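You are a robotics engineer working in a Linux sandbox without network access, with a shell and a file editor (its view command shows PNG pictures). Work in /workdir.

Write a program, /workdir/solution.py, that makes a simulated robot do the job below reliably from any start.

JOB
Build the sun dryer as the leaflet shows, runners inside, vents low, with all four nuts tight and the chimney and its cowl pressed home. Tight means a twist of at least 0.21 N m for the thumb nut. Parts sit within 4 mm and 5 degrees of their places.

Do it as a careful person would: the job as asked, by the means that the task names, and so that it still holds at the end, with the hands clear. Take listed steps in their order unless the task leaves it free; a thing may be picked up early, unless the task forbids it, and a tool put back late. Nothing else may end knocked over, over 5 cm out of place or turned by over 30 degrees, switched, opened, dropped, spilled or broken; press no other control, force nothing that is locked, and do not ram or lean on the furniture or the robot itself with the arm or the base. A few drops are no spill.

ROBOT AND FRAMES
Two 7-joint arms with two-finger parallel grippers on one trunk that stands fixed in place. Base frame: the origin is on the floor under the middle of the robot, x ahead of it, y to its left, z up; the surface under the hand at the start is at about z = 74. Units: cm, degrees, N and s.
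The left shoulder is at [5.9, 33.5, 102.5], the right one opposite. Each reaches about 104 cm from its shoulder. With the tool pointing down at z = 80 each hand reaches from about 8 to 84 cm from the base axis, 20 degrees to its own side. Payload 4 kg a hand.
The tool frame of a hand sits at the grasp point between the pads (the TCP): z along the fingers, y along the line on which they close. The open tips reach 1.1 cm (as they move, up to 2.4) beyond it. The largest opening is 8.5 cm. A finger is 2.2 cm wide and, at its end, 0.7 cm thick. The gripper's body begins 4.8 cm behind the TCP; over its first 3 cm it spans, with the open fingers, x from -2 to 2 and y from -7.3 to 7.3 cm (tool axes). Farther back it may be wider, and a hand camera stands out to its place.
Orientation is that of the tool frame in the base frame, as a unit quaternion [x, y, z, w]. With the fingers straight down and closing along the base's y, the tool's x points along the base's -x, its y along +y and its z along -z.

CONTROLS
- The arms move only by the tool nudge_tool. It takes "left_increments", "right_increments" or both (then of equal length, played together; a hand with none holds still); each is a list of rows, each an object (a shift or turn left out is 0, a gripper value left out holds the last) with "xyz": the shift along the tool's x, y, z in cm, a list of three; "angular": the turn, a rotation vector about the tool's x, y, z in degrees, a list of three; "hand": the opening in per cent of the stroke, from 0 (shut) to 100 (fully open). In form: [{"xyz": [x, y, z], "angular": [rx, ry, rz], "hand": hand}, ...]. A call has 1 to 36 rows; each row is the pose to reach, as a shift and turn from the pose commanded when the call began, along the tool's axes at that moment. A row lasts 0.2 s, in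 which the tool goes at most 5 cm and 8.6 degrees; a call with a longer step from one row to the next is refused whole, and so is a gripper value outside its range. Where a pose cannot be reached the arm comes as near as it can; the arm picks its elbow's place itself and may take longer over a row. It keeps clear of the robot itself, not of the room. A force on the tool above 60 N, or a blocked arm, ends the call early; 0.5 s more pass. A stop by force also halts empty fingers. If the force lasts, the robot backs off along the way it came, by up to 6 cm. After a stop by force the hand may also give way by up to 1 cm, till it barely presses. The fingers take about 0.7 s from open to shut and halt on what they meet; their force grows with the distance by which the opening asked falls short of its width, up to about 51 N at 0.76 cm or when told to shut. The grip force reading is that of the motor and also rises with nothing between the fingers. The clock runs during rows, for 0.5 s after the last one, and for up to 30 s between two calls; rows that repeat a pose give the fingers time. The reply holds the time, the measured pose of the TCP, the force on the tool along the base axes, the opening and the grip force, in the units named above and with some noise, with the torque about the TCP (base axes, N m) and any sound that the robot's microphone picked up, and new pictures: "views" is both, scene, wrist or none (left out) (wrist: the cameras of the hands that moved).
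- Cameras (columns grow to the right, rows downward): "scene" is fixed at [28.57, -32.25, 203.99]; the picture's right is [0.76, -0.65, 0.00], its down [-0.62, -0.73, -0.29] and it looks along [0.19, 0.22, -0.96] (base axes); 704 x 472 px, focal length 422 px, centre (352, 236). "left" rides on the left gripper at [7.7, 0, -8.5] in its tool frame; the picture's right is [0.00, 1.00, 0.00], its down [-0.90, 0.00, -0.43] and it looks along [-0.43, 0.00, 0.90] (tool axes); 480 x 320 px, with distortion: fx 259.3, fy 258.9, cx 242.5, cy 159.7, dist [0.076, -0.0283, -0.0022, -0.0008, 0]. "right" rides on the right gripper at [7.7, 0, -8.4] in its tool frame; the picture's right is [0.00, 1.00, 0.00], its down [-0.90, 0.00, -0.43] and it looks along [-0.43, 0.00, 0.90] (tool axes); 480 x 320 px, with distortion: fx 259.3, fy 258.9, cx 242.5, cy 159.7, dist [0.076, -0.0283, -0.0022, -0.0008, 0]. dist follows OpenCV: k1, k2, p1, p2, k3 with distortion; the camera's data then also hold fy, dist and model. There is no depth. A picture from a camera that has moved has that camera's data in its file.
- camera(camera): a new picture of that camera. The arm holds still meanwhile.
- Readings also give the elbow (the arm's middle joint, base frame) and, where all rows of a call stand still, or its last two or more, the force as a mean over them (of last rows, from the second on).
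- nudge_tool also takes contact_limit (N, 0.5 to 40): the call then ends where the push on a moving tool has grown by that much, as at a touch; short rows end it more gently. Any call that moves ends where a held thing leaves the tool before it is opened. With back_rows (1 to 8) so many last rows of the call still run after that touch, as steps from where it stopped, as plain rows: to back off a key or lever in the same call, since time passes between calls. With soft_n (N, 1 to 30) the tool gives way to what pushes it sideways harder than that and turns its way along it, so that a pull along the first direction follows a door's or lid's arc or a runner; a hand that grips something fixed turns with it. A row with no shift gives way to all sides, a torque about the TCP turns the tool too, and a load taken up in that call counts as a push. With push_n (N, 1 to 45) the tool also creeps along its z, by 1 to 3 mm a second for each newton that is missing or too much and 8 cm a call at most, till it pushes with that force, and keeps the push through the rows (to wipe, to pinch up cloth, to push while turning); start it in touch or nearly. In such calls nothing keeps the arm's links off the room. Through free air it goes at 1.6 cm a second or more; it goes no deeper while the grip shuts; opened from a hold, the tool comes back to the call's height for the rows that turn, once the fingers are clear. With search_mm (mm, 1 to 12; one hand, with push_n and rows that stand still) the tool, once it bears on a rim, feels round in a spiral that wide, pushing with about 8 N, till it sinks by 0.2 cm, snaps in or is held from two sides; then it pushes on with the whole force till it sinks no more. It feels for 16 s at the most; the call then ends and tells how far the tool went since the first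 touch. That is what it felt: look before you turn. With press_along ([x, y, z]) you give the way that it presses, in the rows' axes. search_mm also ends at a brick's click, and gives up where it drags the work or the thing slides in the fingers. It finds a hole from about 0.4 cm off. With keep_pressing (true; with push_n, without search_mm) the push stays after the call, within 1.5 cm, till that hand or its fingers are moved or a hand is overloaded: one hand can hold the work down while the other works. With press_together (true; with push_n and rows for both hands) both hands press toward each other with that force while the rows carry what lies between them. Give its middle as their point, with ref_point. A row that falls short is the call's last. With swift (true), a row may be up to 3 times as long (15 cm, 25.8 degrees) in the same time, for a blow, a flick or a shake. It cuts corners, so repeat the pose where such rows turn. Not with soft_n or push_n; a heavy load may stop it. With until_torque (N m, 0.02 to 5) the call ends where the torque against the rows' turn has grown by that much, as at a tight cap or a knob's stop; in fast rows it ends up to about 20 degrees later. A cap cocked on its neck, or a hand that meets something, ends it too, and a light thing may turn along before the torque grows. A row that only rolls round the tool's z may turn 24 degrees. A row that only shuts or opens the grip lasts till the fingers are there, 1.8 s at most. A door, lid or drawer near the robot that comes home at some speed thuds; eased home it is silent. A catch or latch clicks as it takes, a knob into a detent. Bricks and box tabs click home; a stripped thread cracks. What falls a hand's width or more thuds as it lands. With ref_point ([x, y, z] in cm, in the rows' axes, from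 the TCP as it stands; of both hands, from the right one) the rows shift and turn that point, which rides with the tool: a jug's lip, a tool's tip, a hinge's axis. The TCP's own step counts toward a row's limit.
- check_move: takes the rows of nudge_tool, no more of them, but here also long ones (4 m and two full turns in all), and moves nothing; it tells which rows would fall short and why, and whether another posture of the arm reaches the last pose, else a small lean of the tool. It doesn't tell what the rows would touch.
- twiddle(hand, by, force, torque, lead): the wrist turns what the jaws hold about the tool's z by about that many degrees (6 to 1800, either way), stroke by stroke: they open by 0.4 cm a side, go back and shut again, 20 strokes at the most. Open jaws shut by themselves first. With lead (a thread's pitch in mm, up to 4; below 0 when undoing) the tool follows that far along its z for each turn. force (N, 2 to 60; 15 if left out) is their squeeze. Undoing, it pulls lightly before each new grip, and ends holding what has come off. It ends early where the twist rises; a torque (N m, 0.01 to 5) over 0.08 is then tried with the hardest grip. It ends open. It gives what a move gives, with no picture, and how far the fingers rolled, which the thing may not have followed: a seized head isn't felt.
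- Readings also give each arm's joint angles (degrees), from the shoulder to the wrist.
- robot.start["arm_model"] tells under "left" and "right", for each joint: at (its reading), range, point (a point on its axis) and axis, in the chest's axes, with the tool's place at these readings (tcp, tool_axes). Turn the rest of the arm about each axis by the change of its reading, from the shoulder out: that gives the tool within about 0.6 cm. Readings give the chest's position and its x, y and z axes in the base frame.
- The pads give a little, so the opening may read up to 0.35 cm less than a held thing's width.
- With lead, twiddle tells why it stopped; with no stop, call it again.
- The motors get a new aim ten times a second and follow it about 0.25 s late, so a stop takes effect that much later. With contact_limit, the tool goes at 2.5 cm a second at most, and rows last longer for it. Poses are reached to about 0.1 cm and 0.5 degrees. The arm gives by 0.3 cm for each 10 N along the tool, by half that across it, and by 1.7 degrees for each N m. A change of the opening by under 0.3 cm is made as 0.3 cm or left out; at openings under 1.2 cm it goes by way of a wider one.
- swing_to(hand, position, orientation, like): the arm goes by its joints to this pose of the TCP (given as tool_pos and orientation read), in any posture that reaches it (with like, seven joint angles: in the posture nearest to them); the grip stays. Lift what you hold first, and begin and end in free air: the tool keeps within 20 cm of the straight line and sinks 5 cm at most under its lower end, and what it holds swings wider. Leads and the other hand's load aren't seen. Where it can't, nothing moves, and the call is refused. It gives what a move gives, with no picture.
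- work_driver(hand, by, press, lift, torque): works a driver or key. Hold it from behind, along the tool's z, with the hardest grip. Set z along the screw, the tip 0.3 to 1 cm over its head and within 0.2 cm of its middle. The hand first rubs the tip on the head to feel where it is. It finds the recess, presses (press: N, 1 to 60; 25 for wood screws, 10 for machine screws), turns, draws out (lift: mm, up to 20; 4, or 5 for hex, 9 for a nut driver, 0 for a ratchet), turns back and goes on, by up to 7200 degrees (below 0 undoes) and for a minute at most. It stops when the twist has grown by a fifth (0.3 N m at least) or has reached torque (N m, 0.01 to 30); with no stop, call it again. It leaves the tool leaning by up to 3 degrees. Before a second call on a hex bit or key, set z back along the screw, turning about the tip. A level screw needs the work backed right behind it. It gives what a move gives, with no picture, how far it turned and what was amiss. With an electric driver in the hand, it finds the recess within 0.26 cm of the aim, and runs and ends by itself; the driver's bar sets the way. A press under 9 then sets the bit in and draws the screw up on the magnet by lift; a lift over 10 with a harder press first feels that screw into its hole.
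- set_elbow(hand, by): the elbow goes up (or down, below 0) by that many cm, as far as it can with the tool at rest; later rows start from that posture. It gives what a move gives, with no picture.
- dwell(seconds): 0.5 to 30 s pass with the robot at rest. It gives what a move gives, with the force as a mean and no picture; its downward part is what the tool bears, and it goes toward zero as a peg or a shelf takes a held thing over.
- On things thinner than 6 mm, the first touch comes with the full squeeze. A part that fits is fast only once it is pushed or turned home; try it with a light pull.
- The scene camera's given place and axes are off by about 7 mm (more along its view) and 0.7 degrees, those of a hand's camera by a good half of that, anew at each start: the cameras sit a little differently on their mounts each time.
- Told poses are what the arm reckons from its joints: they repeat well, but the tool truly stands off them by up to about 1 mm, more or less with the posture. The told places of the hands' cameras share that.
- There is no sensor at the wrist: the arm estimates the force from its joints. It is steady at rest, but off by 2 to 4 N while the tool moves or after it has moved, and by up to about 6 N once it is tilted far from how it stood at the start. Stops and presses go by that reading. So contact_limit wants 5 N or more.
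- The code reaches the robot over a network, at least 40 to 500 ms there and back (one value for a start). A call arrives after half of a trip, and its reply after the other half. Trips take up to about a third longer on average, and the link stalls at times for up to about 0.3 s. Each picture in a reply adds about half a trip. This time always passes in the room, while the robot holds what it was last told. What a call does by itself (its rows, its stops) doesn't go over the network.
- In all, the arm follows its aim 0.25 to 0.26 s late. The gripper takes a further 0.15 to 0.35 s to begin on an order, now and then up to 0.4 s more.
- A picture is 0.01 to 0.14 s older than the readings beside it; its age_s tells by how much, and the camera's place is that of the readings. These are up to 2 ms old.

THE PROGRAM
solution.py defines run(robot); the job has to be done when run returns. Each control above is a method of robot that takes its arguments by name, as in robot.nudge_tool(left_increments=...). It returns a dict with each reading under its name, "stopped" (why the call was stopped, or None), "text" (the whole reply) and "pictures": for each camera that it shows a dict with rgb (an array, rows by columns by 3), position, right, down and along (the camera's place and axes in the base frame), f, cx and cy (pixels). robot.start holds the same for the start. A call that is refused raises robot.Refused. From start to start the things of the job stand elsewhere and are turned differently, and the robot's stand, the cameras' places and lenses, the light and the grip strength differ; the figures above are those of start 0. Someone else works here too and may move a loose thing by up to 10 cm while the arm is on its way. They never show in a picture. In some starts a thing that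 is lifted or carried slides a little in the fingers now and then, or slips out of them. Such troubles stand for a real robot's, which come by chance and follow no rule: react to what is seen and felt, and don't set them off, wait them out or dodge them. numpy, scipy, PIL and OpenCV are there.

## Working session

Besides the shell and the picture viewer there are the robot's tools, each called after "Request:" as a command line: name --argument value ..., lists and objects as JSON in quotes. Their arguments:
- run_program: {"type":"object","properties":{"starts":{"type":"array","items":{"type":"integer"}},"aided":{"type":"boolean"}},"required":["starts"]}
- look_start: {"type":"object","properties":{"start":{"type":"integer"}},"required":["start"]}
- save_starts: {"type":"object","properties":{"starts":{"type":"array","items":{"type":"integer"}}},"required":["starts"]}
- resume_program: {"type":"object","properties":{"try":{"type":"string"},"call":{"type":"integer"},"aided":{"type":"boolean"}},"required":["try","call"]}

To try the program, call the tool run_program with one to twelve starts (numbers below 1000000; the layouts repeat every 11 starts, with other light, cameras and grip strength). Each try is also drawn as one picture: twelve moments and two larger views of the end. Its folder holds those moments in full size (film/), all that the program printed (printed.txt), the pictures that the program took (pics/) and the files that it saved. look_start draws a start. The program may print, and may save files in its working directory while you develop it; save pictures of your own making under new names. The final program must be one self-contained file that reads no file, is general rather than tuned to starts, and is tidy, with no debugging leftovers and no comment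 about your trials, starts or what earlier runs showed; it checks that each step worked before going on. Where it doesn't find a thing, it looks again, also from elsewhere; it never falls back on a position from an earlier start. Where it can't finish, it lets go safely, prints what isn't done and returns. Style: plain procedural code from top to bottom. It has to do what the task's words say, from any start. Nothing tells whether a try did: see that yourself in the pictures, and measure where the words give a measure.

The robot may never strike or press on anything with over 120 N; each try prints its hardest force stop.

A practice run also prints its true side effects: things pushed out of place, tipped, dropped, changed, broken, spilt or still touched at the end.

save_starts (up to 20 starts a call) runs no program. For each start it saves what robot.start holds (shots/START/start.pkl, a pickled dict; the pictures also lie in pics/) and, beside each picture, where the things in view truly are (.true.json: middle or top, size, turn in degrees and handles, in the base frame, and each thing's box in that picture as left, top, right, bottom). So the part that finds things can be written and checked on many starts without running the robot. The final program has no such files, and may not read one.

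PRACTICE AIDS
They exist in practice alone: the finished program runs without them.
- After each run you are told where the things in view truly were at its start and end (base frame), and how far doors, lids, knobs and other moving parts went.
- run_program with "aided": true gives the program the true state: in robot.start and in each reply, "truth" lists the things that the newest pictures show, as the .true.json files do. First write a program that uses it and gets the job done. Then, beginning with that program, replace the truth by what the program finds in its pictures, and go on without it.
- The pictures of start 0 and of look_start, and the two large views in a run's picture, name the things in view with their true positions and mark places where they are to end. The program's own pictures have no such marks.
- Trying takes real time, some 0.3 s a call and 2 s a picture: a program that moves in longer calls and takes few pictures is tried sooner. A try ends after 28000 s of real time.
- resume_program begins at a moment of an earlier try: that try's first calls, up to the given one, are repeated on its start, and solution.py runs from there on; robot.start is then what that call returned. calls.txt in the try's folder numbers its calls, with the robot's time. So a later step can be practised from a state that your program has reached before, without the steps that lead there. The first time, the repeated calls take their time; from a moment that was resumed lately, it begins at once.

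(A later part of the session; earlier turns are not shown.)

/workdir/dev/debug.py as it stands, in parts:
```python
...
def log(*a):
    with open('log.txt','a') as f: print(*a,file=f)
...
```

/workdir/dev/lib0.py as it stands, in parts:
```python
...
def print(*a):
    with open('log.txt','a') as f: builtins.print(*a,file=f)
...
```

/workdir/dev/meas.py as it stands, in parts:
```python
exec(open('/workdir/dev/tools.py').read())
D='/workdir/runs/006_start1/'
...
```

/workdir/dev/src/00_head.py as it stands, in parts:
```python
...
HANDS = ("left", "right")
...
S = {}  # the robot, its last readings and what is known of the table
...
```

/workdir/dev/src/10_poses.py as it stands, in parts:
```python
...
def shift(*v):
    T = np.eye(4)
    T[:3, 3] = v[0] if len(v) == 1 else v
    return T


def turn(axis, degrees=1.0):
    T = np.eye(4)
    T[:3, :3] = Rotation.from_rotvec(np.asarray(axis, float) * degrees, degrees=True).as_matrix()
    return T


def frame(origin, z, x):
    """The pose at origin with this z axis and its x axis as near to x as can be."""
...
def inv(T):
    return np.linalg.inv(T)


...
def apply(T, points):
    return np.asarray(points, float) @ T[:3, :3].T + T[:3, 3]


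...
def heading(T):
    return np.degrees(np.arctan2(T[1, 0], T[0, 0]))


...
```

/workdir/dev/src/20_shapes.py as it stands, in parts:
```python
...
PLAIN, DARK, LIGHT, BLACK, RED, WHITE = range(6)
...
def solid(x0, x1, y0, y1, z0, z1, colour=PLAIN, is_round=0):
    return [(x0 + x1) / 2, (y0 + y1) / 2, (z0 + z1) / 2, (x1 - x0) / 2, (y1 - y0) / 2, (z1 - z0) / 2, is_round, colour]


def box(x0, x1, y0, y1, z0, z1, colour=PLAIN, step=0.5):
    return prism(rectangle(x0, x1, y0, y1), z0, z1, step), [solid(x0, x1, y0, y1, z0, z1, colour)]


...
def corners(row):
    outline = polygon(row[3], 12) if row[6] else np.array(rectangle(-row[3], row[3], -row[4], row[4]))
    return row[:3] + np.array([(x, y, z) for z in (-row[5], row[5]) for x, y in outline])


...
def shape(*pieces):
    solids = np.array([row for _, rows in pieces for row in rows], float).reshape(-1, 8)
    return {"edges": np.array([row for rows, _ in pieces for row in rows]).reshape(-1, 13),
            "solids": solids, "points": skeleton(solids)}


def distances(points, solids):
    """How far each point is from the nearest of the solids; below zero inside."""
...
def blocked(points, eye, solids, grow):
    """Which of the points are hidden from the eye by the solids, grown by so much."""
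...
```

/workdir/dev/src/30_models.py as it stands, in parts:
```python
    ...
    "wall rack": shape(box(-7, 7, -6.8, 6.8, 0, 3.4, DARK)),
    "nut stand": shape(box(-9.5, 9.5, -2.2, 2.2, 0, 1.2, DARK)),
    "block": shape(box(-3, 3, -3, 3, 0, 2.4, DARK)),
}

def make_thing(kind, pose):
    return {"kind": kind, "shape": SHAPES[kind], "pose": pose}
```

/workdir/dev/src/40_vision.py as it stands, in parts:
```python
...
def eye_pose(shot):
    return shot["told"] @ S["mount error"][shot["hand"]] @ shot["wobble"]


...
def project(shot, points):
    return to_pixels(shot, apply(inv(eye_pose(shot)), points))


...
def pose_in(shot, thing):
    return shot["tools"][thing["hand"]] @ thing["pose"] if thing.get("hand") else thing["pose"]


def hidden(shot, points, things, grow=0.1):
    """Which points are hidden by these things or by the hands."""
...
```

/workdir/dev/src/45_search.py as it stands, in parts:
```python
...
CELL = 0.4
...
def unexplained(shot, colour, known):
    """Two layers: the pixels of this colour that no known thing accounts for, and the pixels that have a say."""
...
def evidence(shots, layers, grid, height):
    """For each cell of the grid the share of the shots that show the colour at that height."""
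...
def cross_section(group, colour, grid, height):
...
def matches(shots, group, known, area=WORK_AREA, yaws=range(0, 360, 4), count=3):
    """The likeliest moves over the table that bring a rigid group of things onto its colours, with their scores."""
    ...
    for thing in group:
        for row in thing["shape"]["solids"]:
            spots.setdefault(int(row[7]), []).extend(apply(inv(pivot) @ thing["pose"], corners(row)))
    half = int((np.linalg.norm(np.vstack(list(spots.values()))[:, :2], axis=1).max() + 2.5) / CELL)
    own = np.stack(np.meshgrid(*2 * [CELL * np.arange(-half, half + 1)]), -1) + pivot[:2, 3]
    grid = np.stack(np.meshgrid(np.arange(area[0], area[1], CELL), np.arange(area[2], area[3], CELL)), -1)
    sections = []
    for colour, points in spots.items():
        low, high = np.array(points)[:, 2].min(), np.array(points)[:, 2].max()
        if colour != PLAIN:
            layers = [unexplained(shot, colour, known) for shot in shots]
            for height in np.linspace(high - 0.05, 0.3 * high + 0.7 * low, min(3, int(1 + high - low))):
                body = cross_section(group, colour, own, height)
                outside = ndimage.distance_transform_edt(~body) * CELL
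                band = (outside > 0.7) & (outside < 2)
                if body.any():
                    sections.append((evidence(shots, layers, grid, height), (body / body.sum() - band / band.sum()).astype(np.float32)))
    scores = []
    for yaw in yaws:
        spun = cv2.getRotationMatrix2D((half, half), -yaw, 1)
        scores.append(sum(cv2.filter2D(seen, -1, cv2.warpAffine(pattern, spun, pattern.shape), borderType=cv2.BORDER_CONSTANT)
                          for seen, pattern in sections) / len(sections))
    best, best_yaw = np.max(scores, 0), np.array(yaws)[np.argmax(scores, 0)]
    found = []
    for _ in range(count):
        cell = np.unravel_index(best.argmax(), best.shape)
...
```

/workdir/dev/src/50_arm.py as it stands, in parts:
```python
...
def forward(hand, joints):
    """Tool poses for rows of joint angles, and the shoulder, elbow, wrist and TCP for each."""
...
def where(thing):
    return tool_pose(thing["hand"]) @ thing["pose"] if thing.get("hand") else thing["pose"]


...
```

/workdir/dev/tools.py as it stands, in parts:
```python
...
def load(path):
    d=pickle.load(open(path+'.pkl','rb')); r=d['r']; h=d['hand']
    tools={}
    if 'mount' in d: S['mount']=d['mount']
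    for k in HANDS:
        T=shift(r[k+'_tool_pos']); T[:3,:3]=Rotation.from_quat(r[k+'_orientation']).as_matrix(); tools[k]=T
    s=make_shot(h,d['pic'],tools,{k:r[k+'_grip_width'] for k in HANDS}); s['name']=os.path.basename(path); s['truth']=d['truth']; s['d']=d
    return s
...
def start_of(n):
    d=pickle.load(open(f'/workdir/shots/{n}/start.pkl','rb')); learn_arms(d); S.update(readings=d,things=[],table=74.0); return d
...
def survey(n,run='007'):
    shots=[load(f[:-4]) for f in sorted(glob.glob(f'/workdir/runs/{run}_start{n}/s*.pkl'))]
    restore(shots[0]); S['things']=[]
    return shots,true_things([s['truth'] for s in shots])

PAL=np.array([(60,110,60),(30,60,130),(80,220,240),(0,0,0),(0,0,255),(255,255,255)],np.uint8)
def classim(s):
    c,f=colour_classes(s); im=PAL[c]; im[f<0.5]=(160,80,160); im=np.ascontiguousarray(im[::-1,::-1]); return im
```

View /workdir/view/a.png

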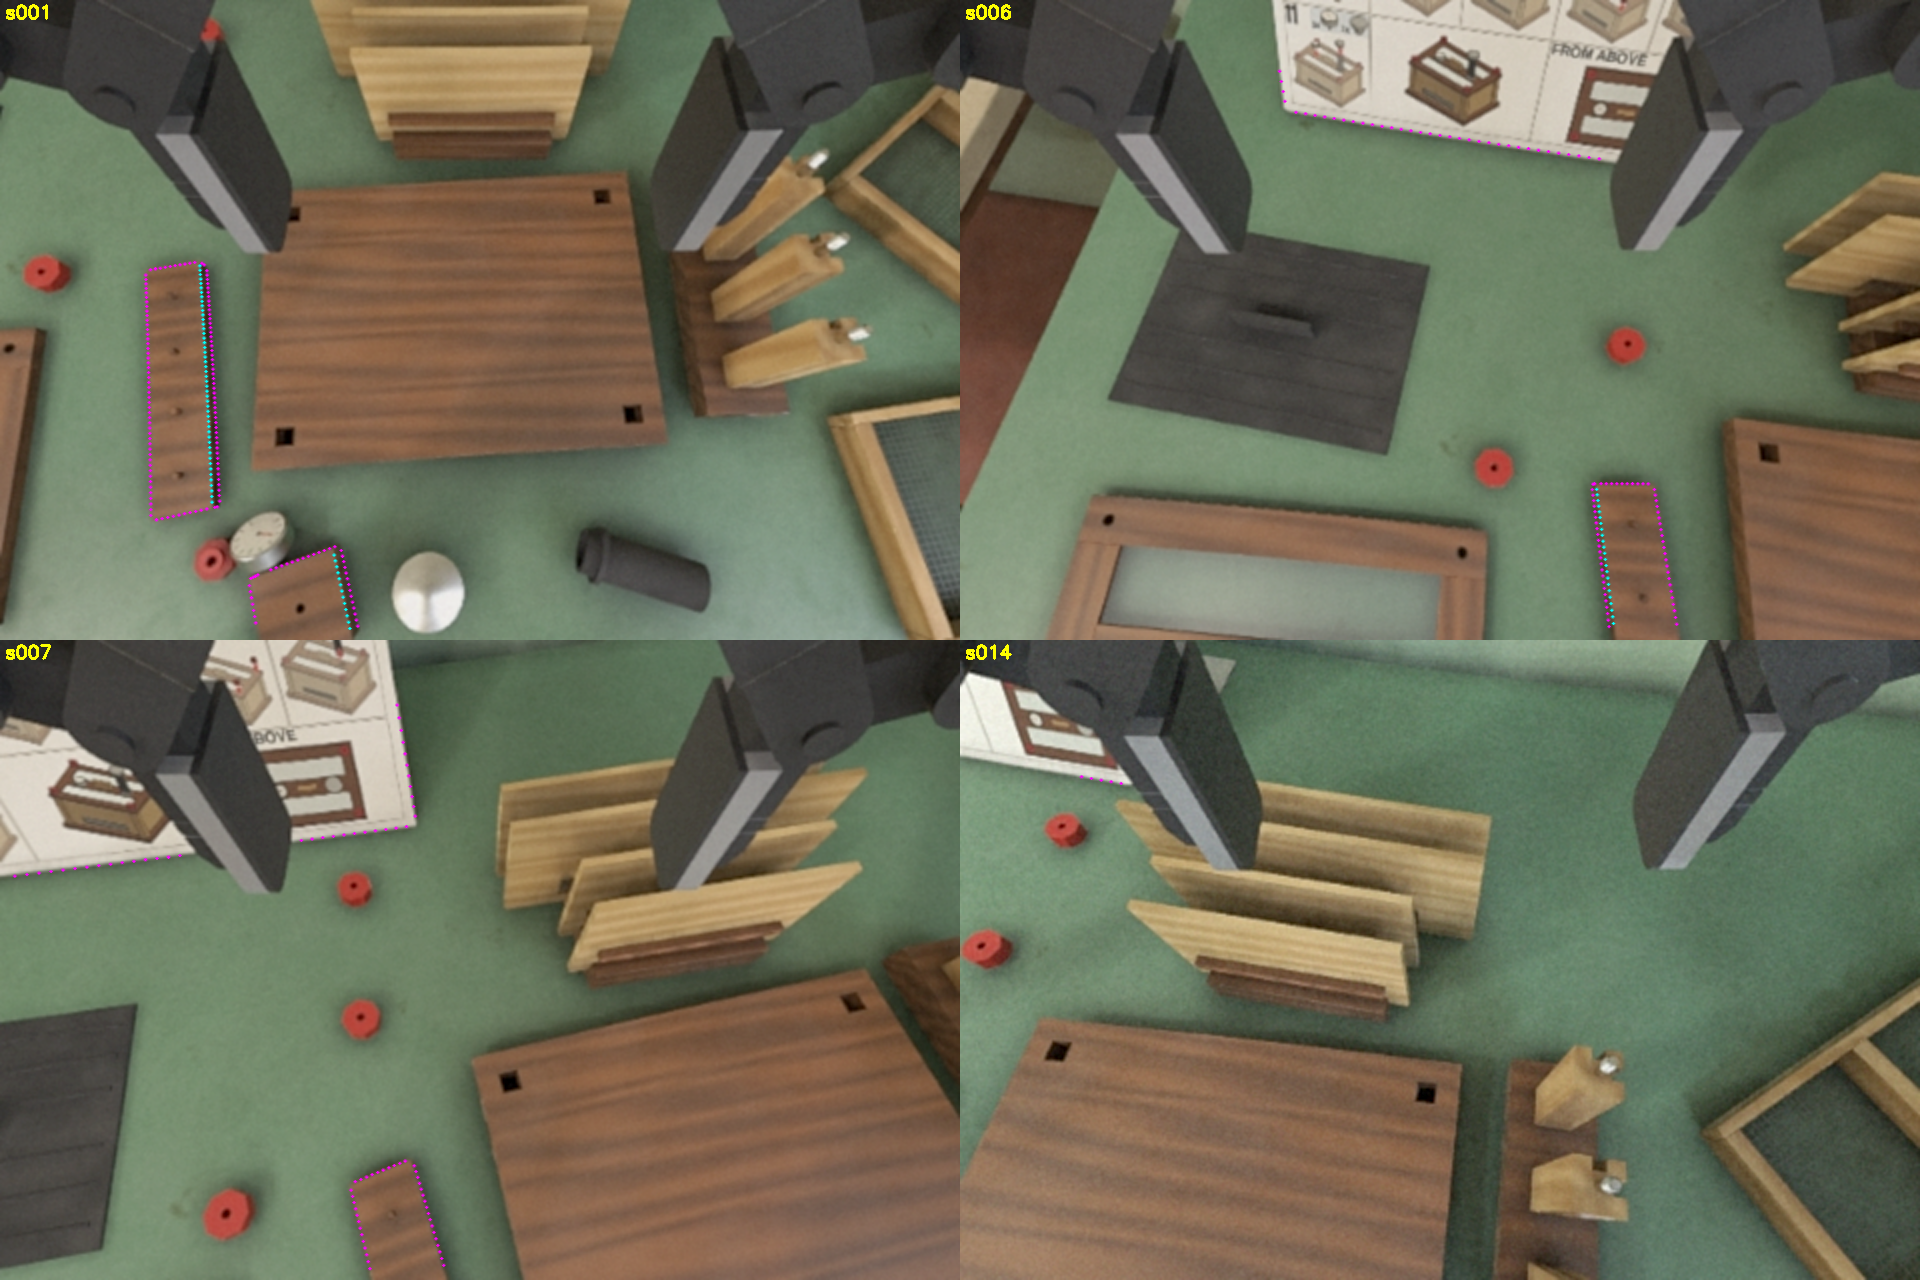

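```bash
cd /workdir
python3 - <<'EOF'
p='/workdir/dev/src/30_models.py'; s=open(p).read()
s=s.replace('''    "nut stand": shape(box(-9.5, 9.5, -2.2, 2.2, 0, 1.2, DARK)),
    "block": shape(box(-3, 3, -3, 3, 0, 2.4, DARK)),
''','''    "nut stand": shape(box(-10, 10, -2.2, 2.2, 0, 1.2, DARK), ([], [solid(x - 0.2, x + 0.2, -0.2, 0.2, 1.2, 2.0) for x in (-7.2, -2.4, 2.4, 7.2)])),
    "block": shape(box(-3, 3, -3, 3, 0, 2.0, DARK)),
    "leaflet": shape(box(0, 0.4, -21, 21, 0, 29.7, WHITE, 1.0)),
''')
open(p,'w').write(s)
p='/workdir/dev/src/45_search.py'; s=open(p).read()
a=s.index('        low, high = np.array(points)'); b=s.index('    scores = []')
s=s[:a]+'''        if colour == PLAIN:
            continue
        low, high = np.array(points)[:, 2].min() + 0.1, min(np.array(points)[:, 2].max(), S["table"] + 14) - 0.1
        slices = [(height, cross_section(group, colour, own, height)) for height in np.linspace(high, low, 2 + int(high - low))]
        slices = [(height, body) for height, body in slices if body.sum() > 0.6 * max(other.sum() for _, other in slices)]
        layers = [unexplained(shot, colour, known) for shot in shots]
        for i in np.unique(np.linspace(0, 0.6 * len(slices), 3).astype(int)):
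            height, body = slices[i]
            outside = ndimage.distance_transform_edt(~body) * CELL
            band = (outside > 0.7) & (outside < 2)
            sections.append((evidence(shots, layers, grid, height) ** 2, (body / body.sum() - band / band.sum()).astype(np.float32)))
'''+s[b:]
open(p,'w').write(s)
EOF
cat > dev/t.py <<'EOF'
from tools import *
import time
def group(kind):
    T=74
    if kind=='posts': return [make_thing('post',shift(0,y,T+2.6)) for y in (-7.8,-2.6,2.6,7.8)]
    if kind=='walls': return [make_thing(k,shift(0,y,T+.8)) for k,y in (('end wall',5.1),('end wall',1.7),('vented wall',-1.7),('vented wall',-5.1))]
    if kind=='chimney': return [make_thing(kind,shift(-3.2,0,T+1.8)@turn(Y,92))]
    if kind=='leaflet': return [make_thing(kind,shift(0,0,T)@turn(Y,20))]
    return [make_thing(kind,shift(0,0,T+2.4*(kind=='base')))]
out={}
for n in map(int,sys.argv[1:]):
    shots,th=survey(n); known=[]; line=''
    for kind in ['base','lid','heat plate','screen','screen','leaflet','posts','walls','nut','nut','nut','nut','chimney','cowl','thermometer','nut stand','block']:
        t0=time.time(); g=group(kind)
        m=matches(shots,g,known,yaws=[0] if kind in('nut','cowl','thermometer') else range(0,360,4) if kind in('walls','lid','leaflet') else range(0,180,4))
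        g=[{**t,'pose':m[0][0]@t['pose']} for t in g]; known+=g
        t=g[min(1,len(g)-1)]; d=[(np.linalg.norm(o['pose'][:2,3]-t['pose'][:2,3]),(heading(o['pose'])-heading(t['pose'])+90)%180-90) for o in th if o['kind']==t['kind']]
        e='e%.1f/%d'%min(d) if d and kind!='nut' else '%.0f,%.0f'%tuple(t['pose'][:2,3])
        line+=f"{kind[:5]} {m[0][1]:.2f}/{m[1][1]:.2f} {e}; "
    print(n,line)
    pickle.dump([(t['kind'],t['pose']) for t in known],open(f'/workdir/view/found{n}.pk','wb'))
EOF
cd dev; time (python3 t.py 0 1 2 3 4 > /tmp/a.txt & python3 t.py 5 7 8 9 10; wait; cat /tmp/a.txt)
```

```text
5 base 0.94/0.67 e0.3/1; lid 0.83/0.46 e0.4/-2; heat  0.96/0.67 e0.4/-1; scree 0.81/0.68 e0.7/-1; scree 0.68/0.43 e0.5/2; leafl 0.25/0.23 90,28; posts 0.49/0.36 e0.2/-6; walls 0.22/0.20 e75.2/-86; nut 0.81/0.74 76,12; nut 0.74/0.71 70,-2; nut 0.71/0.63 55,10; nut 0.63/0.11 36,6; chimn 0.74/0.64 46,-41; cowl 0.71/0.64 90,46; therm 0.86/0.80 e0.2/-84; nut s 0.74/0.68 58,-1; block 0.81/0.65 36,-5; 
7 base 0.93/0.63 e0.2/2; lid 0.84/0.47 e0.3/0; heat  0.95/0.67 e0.4/0; scree 0.83/0.72 e0.4/2; scree 0.72/0.43 e0.4/0; leafl 0.18/0.18 78,33; posts 0.58/0.43 e0.4/1; walls 0.22/0.21 e71.8/1; nut 0.66/0.63 56,18; nut 0.63/0.62 34,-7; nut 0.62/0.62 72,11; nut 0.62/0.09 44,10; chimn 0.66/0.45 32,-27; cowl 0.69/0.69 94,19; therm 0.92/0.81 e0.2/-23; nut s 0.78/0.68 54,11; block 0.85/0.57 31,0; 
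8 base 0.95/0.65 e0.1/1; lid 0.80/0.46 e0.3/1; heat  0.92/0.66 e0.5/0; scree 0.83/0.79 e0.1/-1; scree 0.79/0.48 e0.2/-1; leafl 0.25/0.22 82,31; posts 0.55/0.40 e0.3/4; walls 0.22/0.22 e74.7/-2; nut 0.76/0.73 54,27; nut 0.73/0.72 66,18; nut 0.72/0.48 78,17; nut 0.48/0.09 32,11; chimn 0.71/0.68 31,-23; cowl 0.62/0.59 30,-5; therm 0.73/0.65 e11.5/-83; nut s 0.85/0.69 45,15; block 0.82/0.56 29,4; 
9 base 0.95/0.67 e0.1/0; lid 0.76/0.45 e0.4/0; heat  0.91/0.65 e0.1/1; scree 0.74/0.72 e0.3/-1; scree 0.72/0.49 e0.5/1; leafl 0.17/0.17 86,-2; posts 0.73/0.56 e0.4/-2; walls 0.22/0.21 e1.0/-3; nut 0.68/0.62 73,-4; nut 0.62/0.62 62,-8; nut 0.62/0.59 33,4; nut 0.59/0.05 62,0; chimn 0.78/0.66 31,-32; cowl 0.70/0.66 26,-42; therm 0.63/0.63 e1.6/29; nut s 0.82/0.65 48,2; block 0.88/0.74 28,-20; 
10 base 0.91/0.67 e0.0/1; lid 0.69/0.48 e0.8/-1; heat  0.92/0.65 e0.9/-1; scree 0.76/0.60 e0.3/1; scree 0.60/0.44 e0.2/2; leafl 0.22/0.22 88,14; posts 0.63/0.48 e0.1/0; walls 0.19/0.17 e79.3/88; nut 0.59/0.55 36,1; nut 0.55/0.47 29,-3; nut 0.47/0.45 68,6; nut 0.45/0.05 61,8; chimn 0.82/0.61 37,-47; cowl 0.65/0.59 90,36; therm 0.78/0.71 e0.4/-74; nut s 0.73/0.72 58,1; block 0.77/0.66 36,-10; 
0 base 0.93/0.65 e0.1/-1; lid 0.83/0.46 e0.2/0; heat  0.95/0.66 e0.4/-1; scree 0.79/0.64 e0.4/2; scree 0.64/0.40 e0.4/2; leafl 0.21/0.19 86,28; posts 0.43/0.31 e0.1/2; walls 0.23/0.22 e74.6/17; nut 0.73/0.73 47,13; nut 0.73/0.65 25,11; nut 0.65/0.62 54,16; nut 0.62/0.10 78,20; chimn 0.68/0.57 42,-35; cowl 0.65/0.65 30,-13; therm 0.79/0.71 e0.1/45; nut s 0.76/0.67 53,11; block 0.82/0.56 31,0; 
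1 base 0.93/0.69 e0.3/-1; lid 0.81/0.51 e1.0/1; heat  0.93/0.65 e0.9/-1; scree 0.82/0.73 e0.2/2; scree 0.73/0.49 e0.3/1; leafl 0.23/0.21 82,28; posts 0.48/0.35 e0.3/2; walls 0.23/0.22 e66.0/1; nut 0.73/0.69 26,13; nut 0.69/0.65 76,16; nut 0.65/0.56 69,8; nut 0.56/0.10 46,14; chimn 0.72/0.47 27,-27; cowl 0.70/0.62 22,6; therm 0.78/0.74 e0.4/17; nut s 0.88/0.84 22,50; block 0.82/0.77 49,-22; 
2 base 0.94/0.63 e0.2/-2; lid 0.83/0.49 e0.7/1; heat  0.95/0.67 e0.4/0; scree 0.74/0.70 e0.4/-1; scree 0.70/0.51 e0.0/0; leafl 0.21/0.19 84,24; posts 0.53/0.39 e0.0/1; walls 0.23/0.22 e55.7/7; nut 0.66/0.65 75,12; nut 0.65/0.60 76,3; nut 0.60/0.39 35,2; nut 0.39/0.07 42,14; chimn 0.79/0.78 38,-45; cowl 0.69/0.59 25,-33; therm 0.83/0.69 e0.6/-5; nut s 0.81/0.65 53,6; block 0.84/0.52 31,-5; 
3 base 0.94/0.66 e0.2/0; lid 0.84/0.48 e0.3/-1; heat  0.96/0.68 e0.2/0; scree 0.79/0.71 e0.5/1; scree 0.71/0.45 e0.6/-1; leafl 0.20/0.19 79,28; posts 0.62/0.46 e0.1/-2; walls 0.23/0.23 e56.0/31; nut 0.72/0.72 75,3; nut 0.72/0.70 62,11; nut 0.70/0.66 68,-3; nut 0.66/0.08 34,6; chimn 0.69/0.61 28,-18; cowl 0.57/0.57 29,-36; therm 0.83/0.76 e0.4/-60; nut s 0.88/0.71 53,6; block 0.85/0.54 31,-5; 
4 base 0.92/0.64 e0.2/2; lid 0.77/0.47 e0.2/-1; heat  0.94/0.68 e0.2/-1; scree 0.71/0.71 e0.2/1; scree 0.71/0.49 e0.2/2; leafl 0.18/0.18 82,23; posts 0.56/0.42 e0.5/-2; walls 0.24/0.24 e75.3/72; nut 0.69/0.68 62,8; nut 0.68/0.59 68,2; nut 0.59/0.12 25,15; nut 0.12/0.10 93,15; chimn 0.71/0.44 31,-16; cowl 0.67/0.67 30,-21; therm 0.95/0.75 e0.6/-87; nut s 0.83/0.73 50,6; block 0.83/0.52 31,-5; 
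real	0m47.289s
user	1m32.146s
sys	0m1.434s
```

```bash
cd /workdir; cat > dev/src/45_search.py <<'EOF'
# ---------------------------------------------------------------- searching in pictures

CELL = 0.4
WORK_AREA = (20, 100, -88, 60)


def colour_classes(shot):
    """Each pixel's colour, judged against the green of the table; -1 where a hand is in the way."""
    if "colours" not in shot:
        rgb = cv2.GaussianBlur(shot["rgb"], (0, 0), 0.7)[::2, ::2] + 1
        green = (rgb[..., 1] > 1.12 * rgb[..., 0]) & (rgb[..., 1] > 1.08 * rgb[..., 2])
        if green.mean() > 0.08:
            S["green"][shot["hand"]] = np.median(rgb[green], 0)
        tone = np.log(rgb / S["green"][shot["hand"]])
        warm, yellow, bright = tone[..., 0] - tone[..., 1], tone[..., 1] - tone[..., 2], tone.mean(2)
        grey = (warm > 0.15) & (warm < 0.36) & (yellow < -0.1)
        colours = np.select([(warm > 0.85) & (bright > -1.4), grey & (bright < -0.15), grey, warm < 0.36, yellow > 1.6 * (warm - 0.46)],
                            [RED, BLACK, WHITE, PLAIN, LIGHT], DARK)
        fx, fy, cx, cy, *distortion = shot["lens"]
        pixels = 2.0 * np.indices(colours.shape)[::-1].reshape(2, -1).T + 0.5
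        rays = cv2.undistortPoints(pixels[:, None], np.array([[fx, 0, cx], [0, fy, cy], [0, 0, 1]]), np.array(distortion))[:, 0]
        shot["far"] = apply(eye_pose(shot), 90 * np.c_[rays, np.ones(len(rays))]).reshape(rgb.shape)
        covered = hidden(shot, shot["far"][::2, ::2].reshape(-1, 3), []).reshape(colours[::2, ::2].shape)
        shot["colours"] = np.where(np.kron(ndimage.binary_dilation(covered), np.ones((2, 2))), -1, colours)
    return shot["colours"]


def unexplained(shot, colour, known):
    """Two layers: the pixels of this colour that no known thing accounts for, and the pixels that have a say."""
    colours = colour_classes(shot)
    left_over = colours == colour
    for thing in known:
        solids, back = thing["shape"]["solids"], inv(pose_in(shot, thing))
        solids = solids[np.isin(solids[:, 7], (colour, PLAIN))]
        if len(solids):
            left_over[left_over] = ~blocked(apply(back, shot["far"][left_over]), apply(back, eye_pose(shot)[:3, 3]), solids, 0.4)
    return np.stack([left_over, left_over | ((colours != colour) & (colours >= 0))], -1).astype(np.float32)


def evidence(shots, layers, grid, height):
    """For each cell of the grid, how well the shots agree that the colour is there at that height."""
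    points = np.concatenate([grid, np.full(grid.shape[:2] + (1,), height)], -1)
    total = np.zeros(grid.shape, np.float32)
    for shot, layer in zip(shots, layers):
        total += cv2.remap(layer, project(shot, points).astype(np.float32) / 2, None, cv2.INTER_LINEAR)
    return ((total[..., 0] + 0.05) / (total[..., 1] + 0.1)) ** 2


def matches(shots, thing, known, area=WORK_AREA, yaws=range(0, 360, 4), count=4):
    """The likeliest poses to which the thing may have been slid over the table, by its main colour, with scores."""
    solids = thing["shape"]["solids"]
    coloured = solids[solids[:, 7] != PLAIN]
    colour = np.bincount(coloured[:, 7].astype(int), coloured[:, 3:6].prod(1)).argmax()
    solids = solids[solids[:, 7] == colour]
    spots = apply(thing["pose"], np.vstack([corners(row) for row in solids]))
    low, middle, high = spots.min(0), (spots.min(0) + spots.max(0)) / 2, np.minimum(spots.max(0), [999, 999, S["table"] + 14])
    half = int((np.linalg.norm((spots - middle)[:, :2], axis=1).max() + 2.5) / CELL)
    own = np.stack(np.meshgrid(*2 * [CELL * np.arange(-half, half + 1)]), -1) + middle[:2]
    grid = np.stack(np.meshgrid(np.arange(area[0], area[1], CELL), np.arange(area[2], area[3], CELL)), -1)
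    heights = np.linspace(high[2] - 0.1, low[2] + 0.1, 2 + int(high[2] - low[2]))
    slices = [distances(apply(inv(thing["pose"]), np.c_[own.reshape(-1, 2), np.full(own.size // 2, z)]), solids) < 0.1 for z in heights]
    wide = np.flatnonzero(np.sum(slices, 1) > 0.6 * np.sum(slices, 1).max())
    layers = [unexplained(shot, colour, known) for shot in shots]
    sections = []
    for i in wide[np.unique(np.linspace(0, 0.7 * len(wide), 3).astype(int))]:
        body = slices[i].reshape(own.shape[:2])
        filled = body | (ndimage.binary_closing(body, np.ones((9, 9))) & (body.sum() * CELL ** 2 > 30))
        outside = ndimage.distance_transform_edt(~filled) * CELL
        band = (outside > 0.7) & (outside < 2)
        sections.append((evidence(shots, layers, grid, heights[i]), (body / body.sum() - band / band.sum()).astype(np.float32)))
    scores = [np.mean([cv2.filter2D(seen, -1, cv2.warpAffine(pattern, cv2.getRotationMatrix2D((half, half), -yaw, 1), pattern.shape))
                       for seen, pattern in sections], 0) for yaw in yaws]
    best, best_yaw = np.max(scores, 0), np.array(yaws)[np.argmax(scores, 0)]
    found = []
    for _ in range(count):
        cell = np.unravel_index(best.argmax(), best.shape)
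        found.append((shift(*grid[cell], 0) @ turn(Z, best_yaw[cell]) @ shift(*-middle[:2], 0) @ thing["pose"], float(best[cell])))
        best[np.linalg.norm(grid - grid[cell], axis=2) < 2.5] = -1
    return found


def merged(things):
    """One rigid thing made of several that stand square to each other; it has the pose of the first."""
    pieces = []
    for thing in things:
        move = inv(things[0]["pose"]) @ thing["pose"]
        edges, solids = thing["shape"]["edges"].copy(), thing["shape"]["solids"].copy()
        edges[:, :12] = (edges[:, :12].reshape(-1, 3) @ move[:3, :3].T).reshape(-1, 12)
        edges[:, :3] += move[:3, 3]
        solids[:, :3], solids[:, 3:6] = apply(move, solids[:, :3]), solids[:, 3:6] @ np.round(np.abs(move[:3, :3].T))
        pieces.append((list(edges), list(solids)))
    return {"kind": "row", "shape": shape(*pieces), "pose": things[0]["pose"]}


EOF
python3 - <<'EOF'
p='/workdir/dev/tools.py'; s=open(p).read()
s=s.replace("c,f=colour_classes(s); im=PAL[c]; im[f<0.5]=(160,80,160); im=np.ascontiguousarray(im[::-1,::-1]); return im","c=colour_classes(s); im=PAL[c]; im[c<0]=(160,80,160); return cv2.resize(np.ascontiguousarray(im[::-1,::-1]),None,fx=2,fy=2,interpolation=0)")
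open(p,'w').write(s)
EOF
cat > dev/t.py <<'EOF'
from tools import *
import time
def group(kind):
    T=74
    if kind=='posts': return [make_thing('post',shift(0,y,T+2.6)) for y in (-7.8,-2.6,2.6,7.8)]
    if kind=='walls': return [make_thing(k,shift(0,y,T+.8)) for k,y in (('end wall',5.1),('end wall',1.7),('vented wall',-1.7),('vented wall',-5.1))]
    if kind=='chimney': return [make_thing(kind,shift(-3.2,0,T+1.8)@turn(Y,92))]
    if kind=='leaflet': return [make_thing(kind,shift(0,0,T)@turn(Y,20))]
    return [make_thing(kind,shift(0,0,T+2.4*(kind=='base')))]
out={}
for n in map(int,sys.argv[1:]):
    shots,th=survey(n); known=[]; line=''
    for kind in ['base','lid','heat plate','screen','screen','leaflet','posts','walls','nut','nut','nut','nut','chimney','cowl','thermometer','nut stand','block']:
        t0=time.time(); g=group(kind); M=merged(g)
        m=matches(shots,M,known,yaws=[0] if kind in('nut','cowl','thermometer') else range(0,360,4) if kind in('walls','lid','leaflet') else range(0,180,4))
        mv=m[0][0]@inv(M['pose']); g=[{**t,'pose':mv@t['pose']} for t in g]; known+=g
        t=g[min(1,len(g)-1)]; d=[(np.linalg.norm(o['pose'][:2,3]-t['pose'][:2,3]),(heading(o['pose'])-heading(t['pose'])+90)%180-90) for o in th if o['kind']==t['kind']]
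        e='e%.1f/%d'%min(d) if d and kind!='nut' else '%.0f,%.0f'%tuple(t['pose'][:2,3])
        if kind=='leaflet': e+=' %d'%heading(t['pose'])
        if kind in('leaflet','posts','walls','cowl','thermometer','nut stand','block'): line+=f"{kind[:5]} {m[0][1]:.2f}/{m[1][1]:.2f} {e}; "
    print(n,line)
    pickle.dump([(t['kind'],t['pose']) for t in known],open(f'/workdir/view/found{n}.pk','wb'))
EOF
cd dev; time (python3 t.py 0 1 2 3 4 > /tmp/a.txt & python3 t.py 5 7 8 9 10; wait; cat /tmp/a.txt)
```

```text
5 leafl 0.25/0.23 85,28 0; posts 0.47/0.36 e0.4/-6; walls 0.38/0.35 e0.5/2; cowl 0.53/0.52 37,-32; therm 0.85/0.50 e0.2/-84; nut s 0.76/0.73 60,60; block 0.79/0.60 36,-5; 
7 leafl 0.22/0.21 93,22 -87; posts 0.59/0.45 e0.2/1; walls 0.44/0.37 e0.4/1; cowl 0.63/0.59 26,-10; therm 0.85/0.51 e0.2/-23; nut s 0.75/0.74 54,11; block 0.81/0.81 20,12; 
8 leafl 0.28/0.25 80,31 0; posts 0.57/0.44 e0.3/0; walls 0.44/0.38 e0.6/-2; cowl 0.60/0.56 30,-5; therm 0.55/0.49 e0.9/-83; nut s 0.82/0.67 45,15; block 0.80/0.78 20,12; 
9 leafl 0.24/0.21 74,11 -4; posts 0.70/0.53 e0.1/-2; walls 0.43/0.35 e0.4/1; cowl 0.67/0.40 26,-42; therm 0.59/0.46 e1.6/29; nut s 0.82/0.65 48,2; block 0.85/0.40 28,-20; 
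10 leafl 0.25/0.25 86,13 0; posts 0.59/0.44 e0.3/0; walls 0.35/0.35 e4.0/24; cowl 0.62/0.51 90,36; therm 0.75/0.69 e0.2/-74; nut s 0.70/0.56 58,1; block 0.76/0.54 36,-10; 
0 leafl 0.25/0.23 81,28 0; posts 0.44/0.33 e0.2/2; walls 0.40/0.37 e0.6/5; cowl 0.63/0.56 30,-13; therm 0.76/0.49 e0.1/45; nut s 0.75/0.68 53,12; block 0.82/0.77 31,0; 
1 leafl 0.27/0.25 80,29 0; posts 0.48/0.35 e0.2/2; walls 0.46/0.38 e0.8/1; cowl 0.54/0.50 21,6; therm 0.75/0.72 e0.4/17; nut s 0.76/0.62 57,14; block 0.76/0.74 32,0; 
2 leafl 0.25/0.23 79,24 0; posts 0.54/0.41 e0.2/1; walls 0.41/0.35 e0.9/3; cowl 0.66/0.65 20,6; therm 0.82/0.77 e12.4/-5; nut s 0.81/0.78 53,6; block 0.83/0.69 31,-5; 
3 leafl 0.23/0.22 78,30 -4; posts 0.63/0.48 e0.4/2; walls 0.38/0.34 e1.2/0; cowl 0.55/0.53 29,-36; therm 0.78/0.50 e0.4/-60; nut s 0.87/0.79 53,6; block 0.82/0.78 31,-5; 
4 leafl 0.24/0.22 80,23 -8; posts 0.58/0.44 e0.1/-2; walls 0.44/0.35 e0.2/0; cowl 0.68/0.65 20,7; therm 0.87/0.84 e0.6/-87; nut s 0.79/0.78 50,6; block 0.81/0.68 31,-5; 
real	0m49.954s
user	1m37.053s
sys	0m0.815s
```

```bash
cd /workdir; cat > dev/t.py <<'EOF'
from tools import *
def swivel(hand,q):
    _,line=forward('left',q); s,e,w,_=line[0]
    up,inward,ahead=frame(np.zeros(3),w-s,Z)[:3,:3].T
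    return np.degrees(np.arctan2(-(e-s)@inward,(e-s)@up))
for n in (0,3,7,10):
    shots,th=survey(n)
    print(n,[round(swivel(s['hand'],s['d']['r'][s['hand']+'_joint angles'])) for s in shots], [round(swivel(h,start_of(n)[h+'_joint angles'])) for h in HANDS])
print([s['d']['r'][s['hand']+'_joint angles'][6] for s in shots])
print(S['links'],S['shoulder'])
fs=sorted(glob.glob('/workdir/runs/006_start1/*.pkl'),key=os.path.getmtime)
print([(os.path.basename(f)[:-4],round(swivel(0,(d:=pickle.load(open(f,'rb')))['r'][d['hand']+'_joint angles']))) for f in fs])
EOF
cd dev; python3 t.py; cat ../runs/007_start10/calls.txt | head -5 | cut -c1-300; grep -o "joints allow.*" ../runs/007_start10/log.txt | head -4
```

```text
0 [31, 14, -11, 1, -1, 3, 7, 33, 14, -4, 1, -9, -58, 14] [22, 28]
3 [23, 8, -18, 0, -4, -4, 0, 51, 28, 5, -5, 15, -30, 35] [11, 46]
7 [26, 11, -15, 0, -3, -2, 2, 38, 19, -1, 1, -7, -58, 13] [19, 32]
10 [18, 5, -22, 0, -6, -7, -5, 20, 4, -11, 4, -16, -59, 13] [10, -34]
[129.0, 64.2, -66.1, 62.6, 132.3, 174.0, 169.2, 143.0, 36.0, -59.7, 91.6, 165.3, -141.6, 170.3]
[np.float64(42.072701363235524), np.float64(31.43568672703048), np.float64(30.95000807754337)] [  5.99  33.01 102.48]
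[('right_base0', 15), ('right_base1', 20), ('right_base2', 19), ('right_base3', 20), ('right_base4', 21), ('right_base5', 17), ('right_base6', 20), ('post0', 36), ('post1', 20), ('post2', 19), ('post3', 21), ('post4', 21), ('wall0', 20), ('wall1', 16), ('wall2', 21), ('scr0', -5), ('scr1', 23), ('scr2', 20), ('chim0', 31), ('chim1', 30), ('chim2', 25), ('chim3', 29), ('ther0', 23), ('ther1', 22), ('ther2', 21), ('ther3', 28), ('left_base1', 20), ('left_base2', 20), ('left_base3', 16), ('left_base4', 20), ('left_base5', 17), ('left_base6', 16), ('lid0', 37), ('lid1', 24), ('lid2', 22), ('plate0', 40), ('plate1', 20), ('plate2', 17), ('plate3', 18), ('cowl0', 24), ('cowl1', 21), ('cowl2', 22), ('cowl3', 32), ('nut0', 22), ('nut1', 20), ('nut2', 19), ('nut3', 26), ('block0', 22), ('block1', 15), ('block2', 21), ('block3', 34)]
1 1.7 s nudge_tool
2 2.1 s camera
3 6.0 s nudge_tool
4 6.3 s camera
5 10.8 s nudge_tool
joints allow a turn about the tool's z of: [50.0, -320.0]
joints allow a turn about the tool's z of: [180.0, -270.0]
joints allow a turn about the tool's z of: [270.0, -140.0]
joints allow a turn about the tool's z of: [110.0, -230.0]
```

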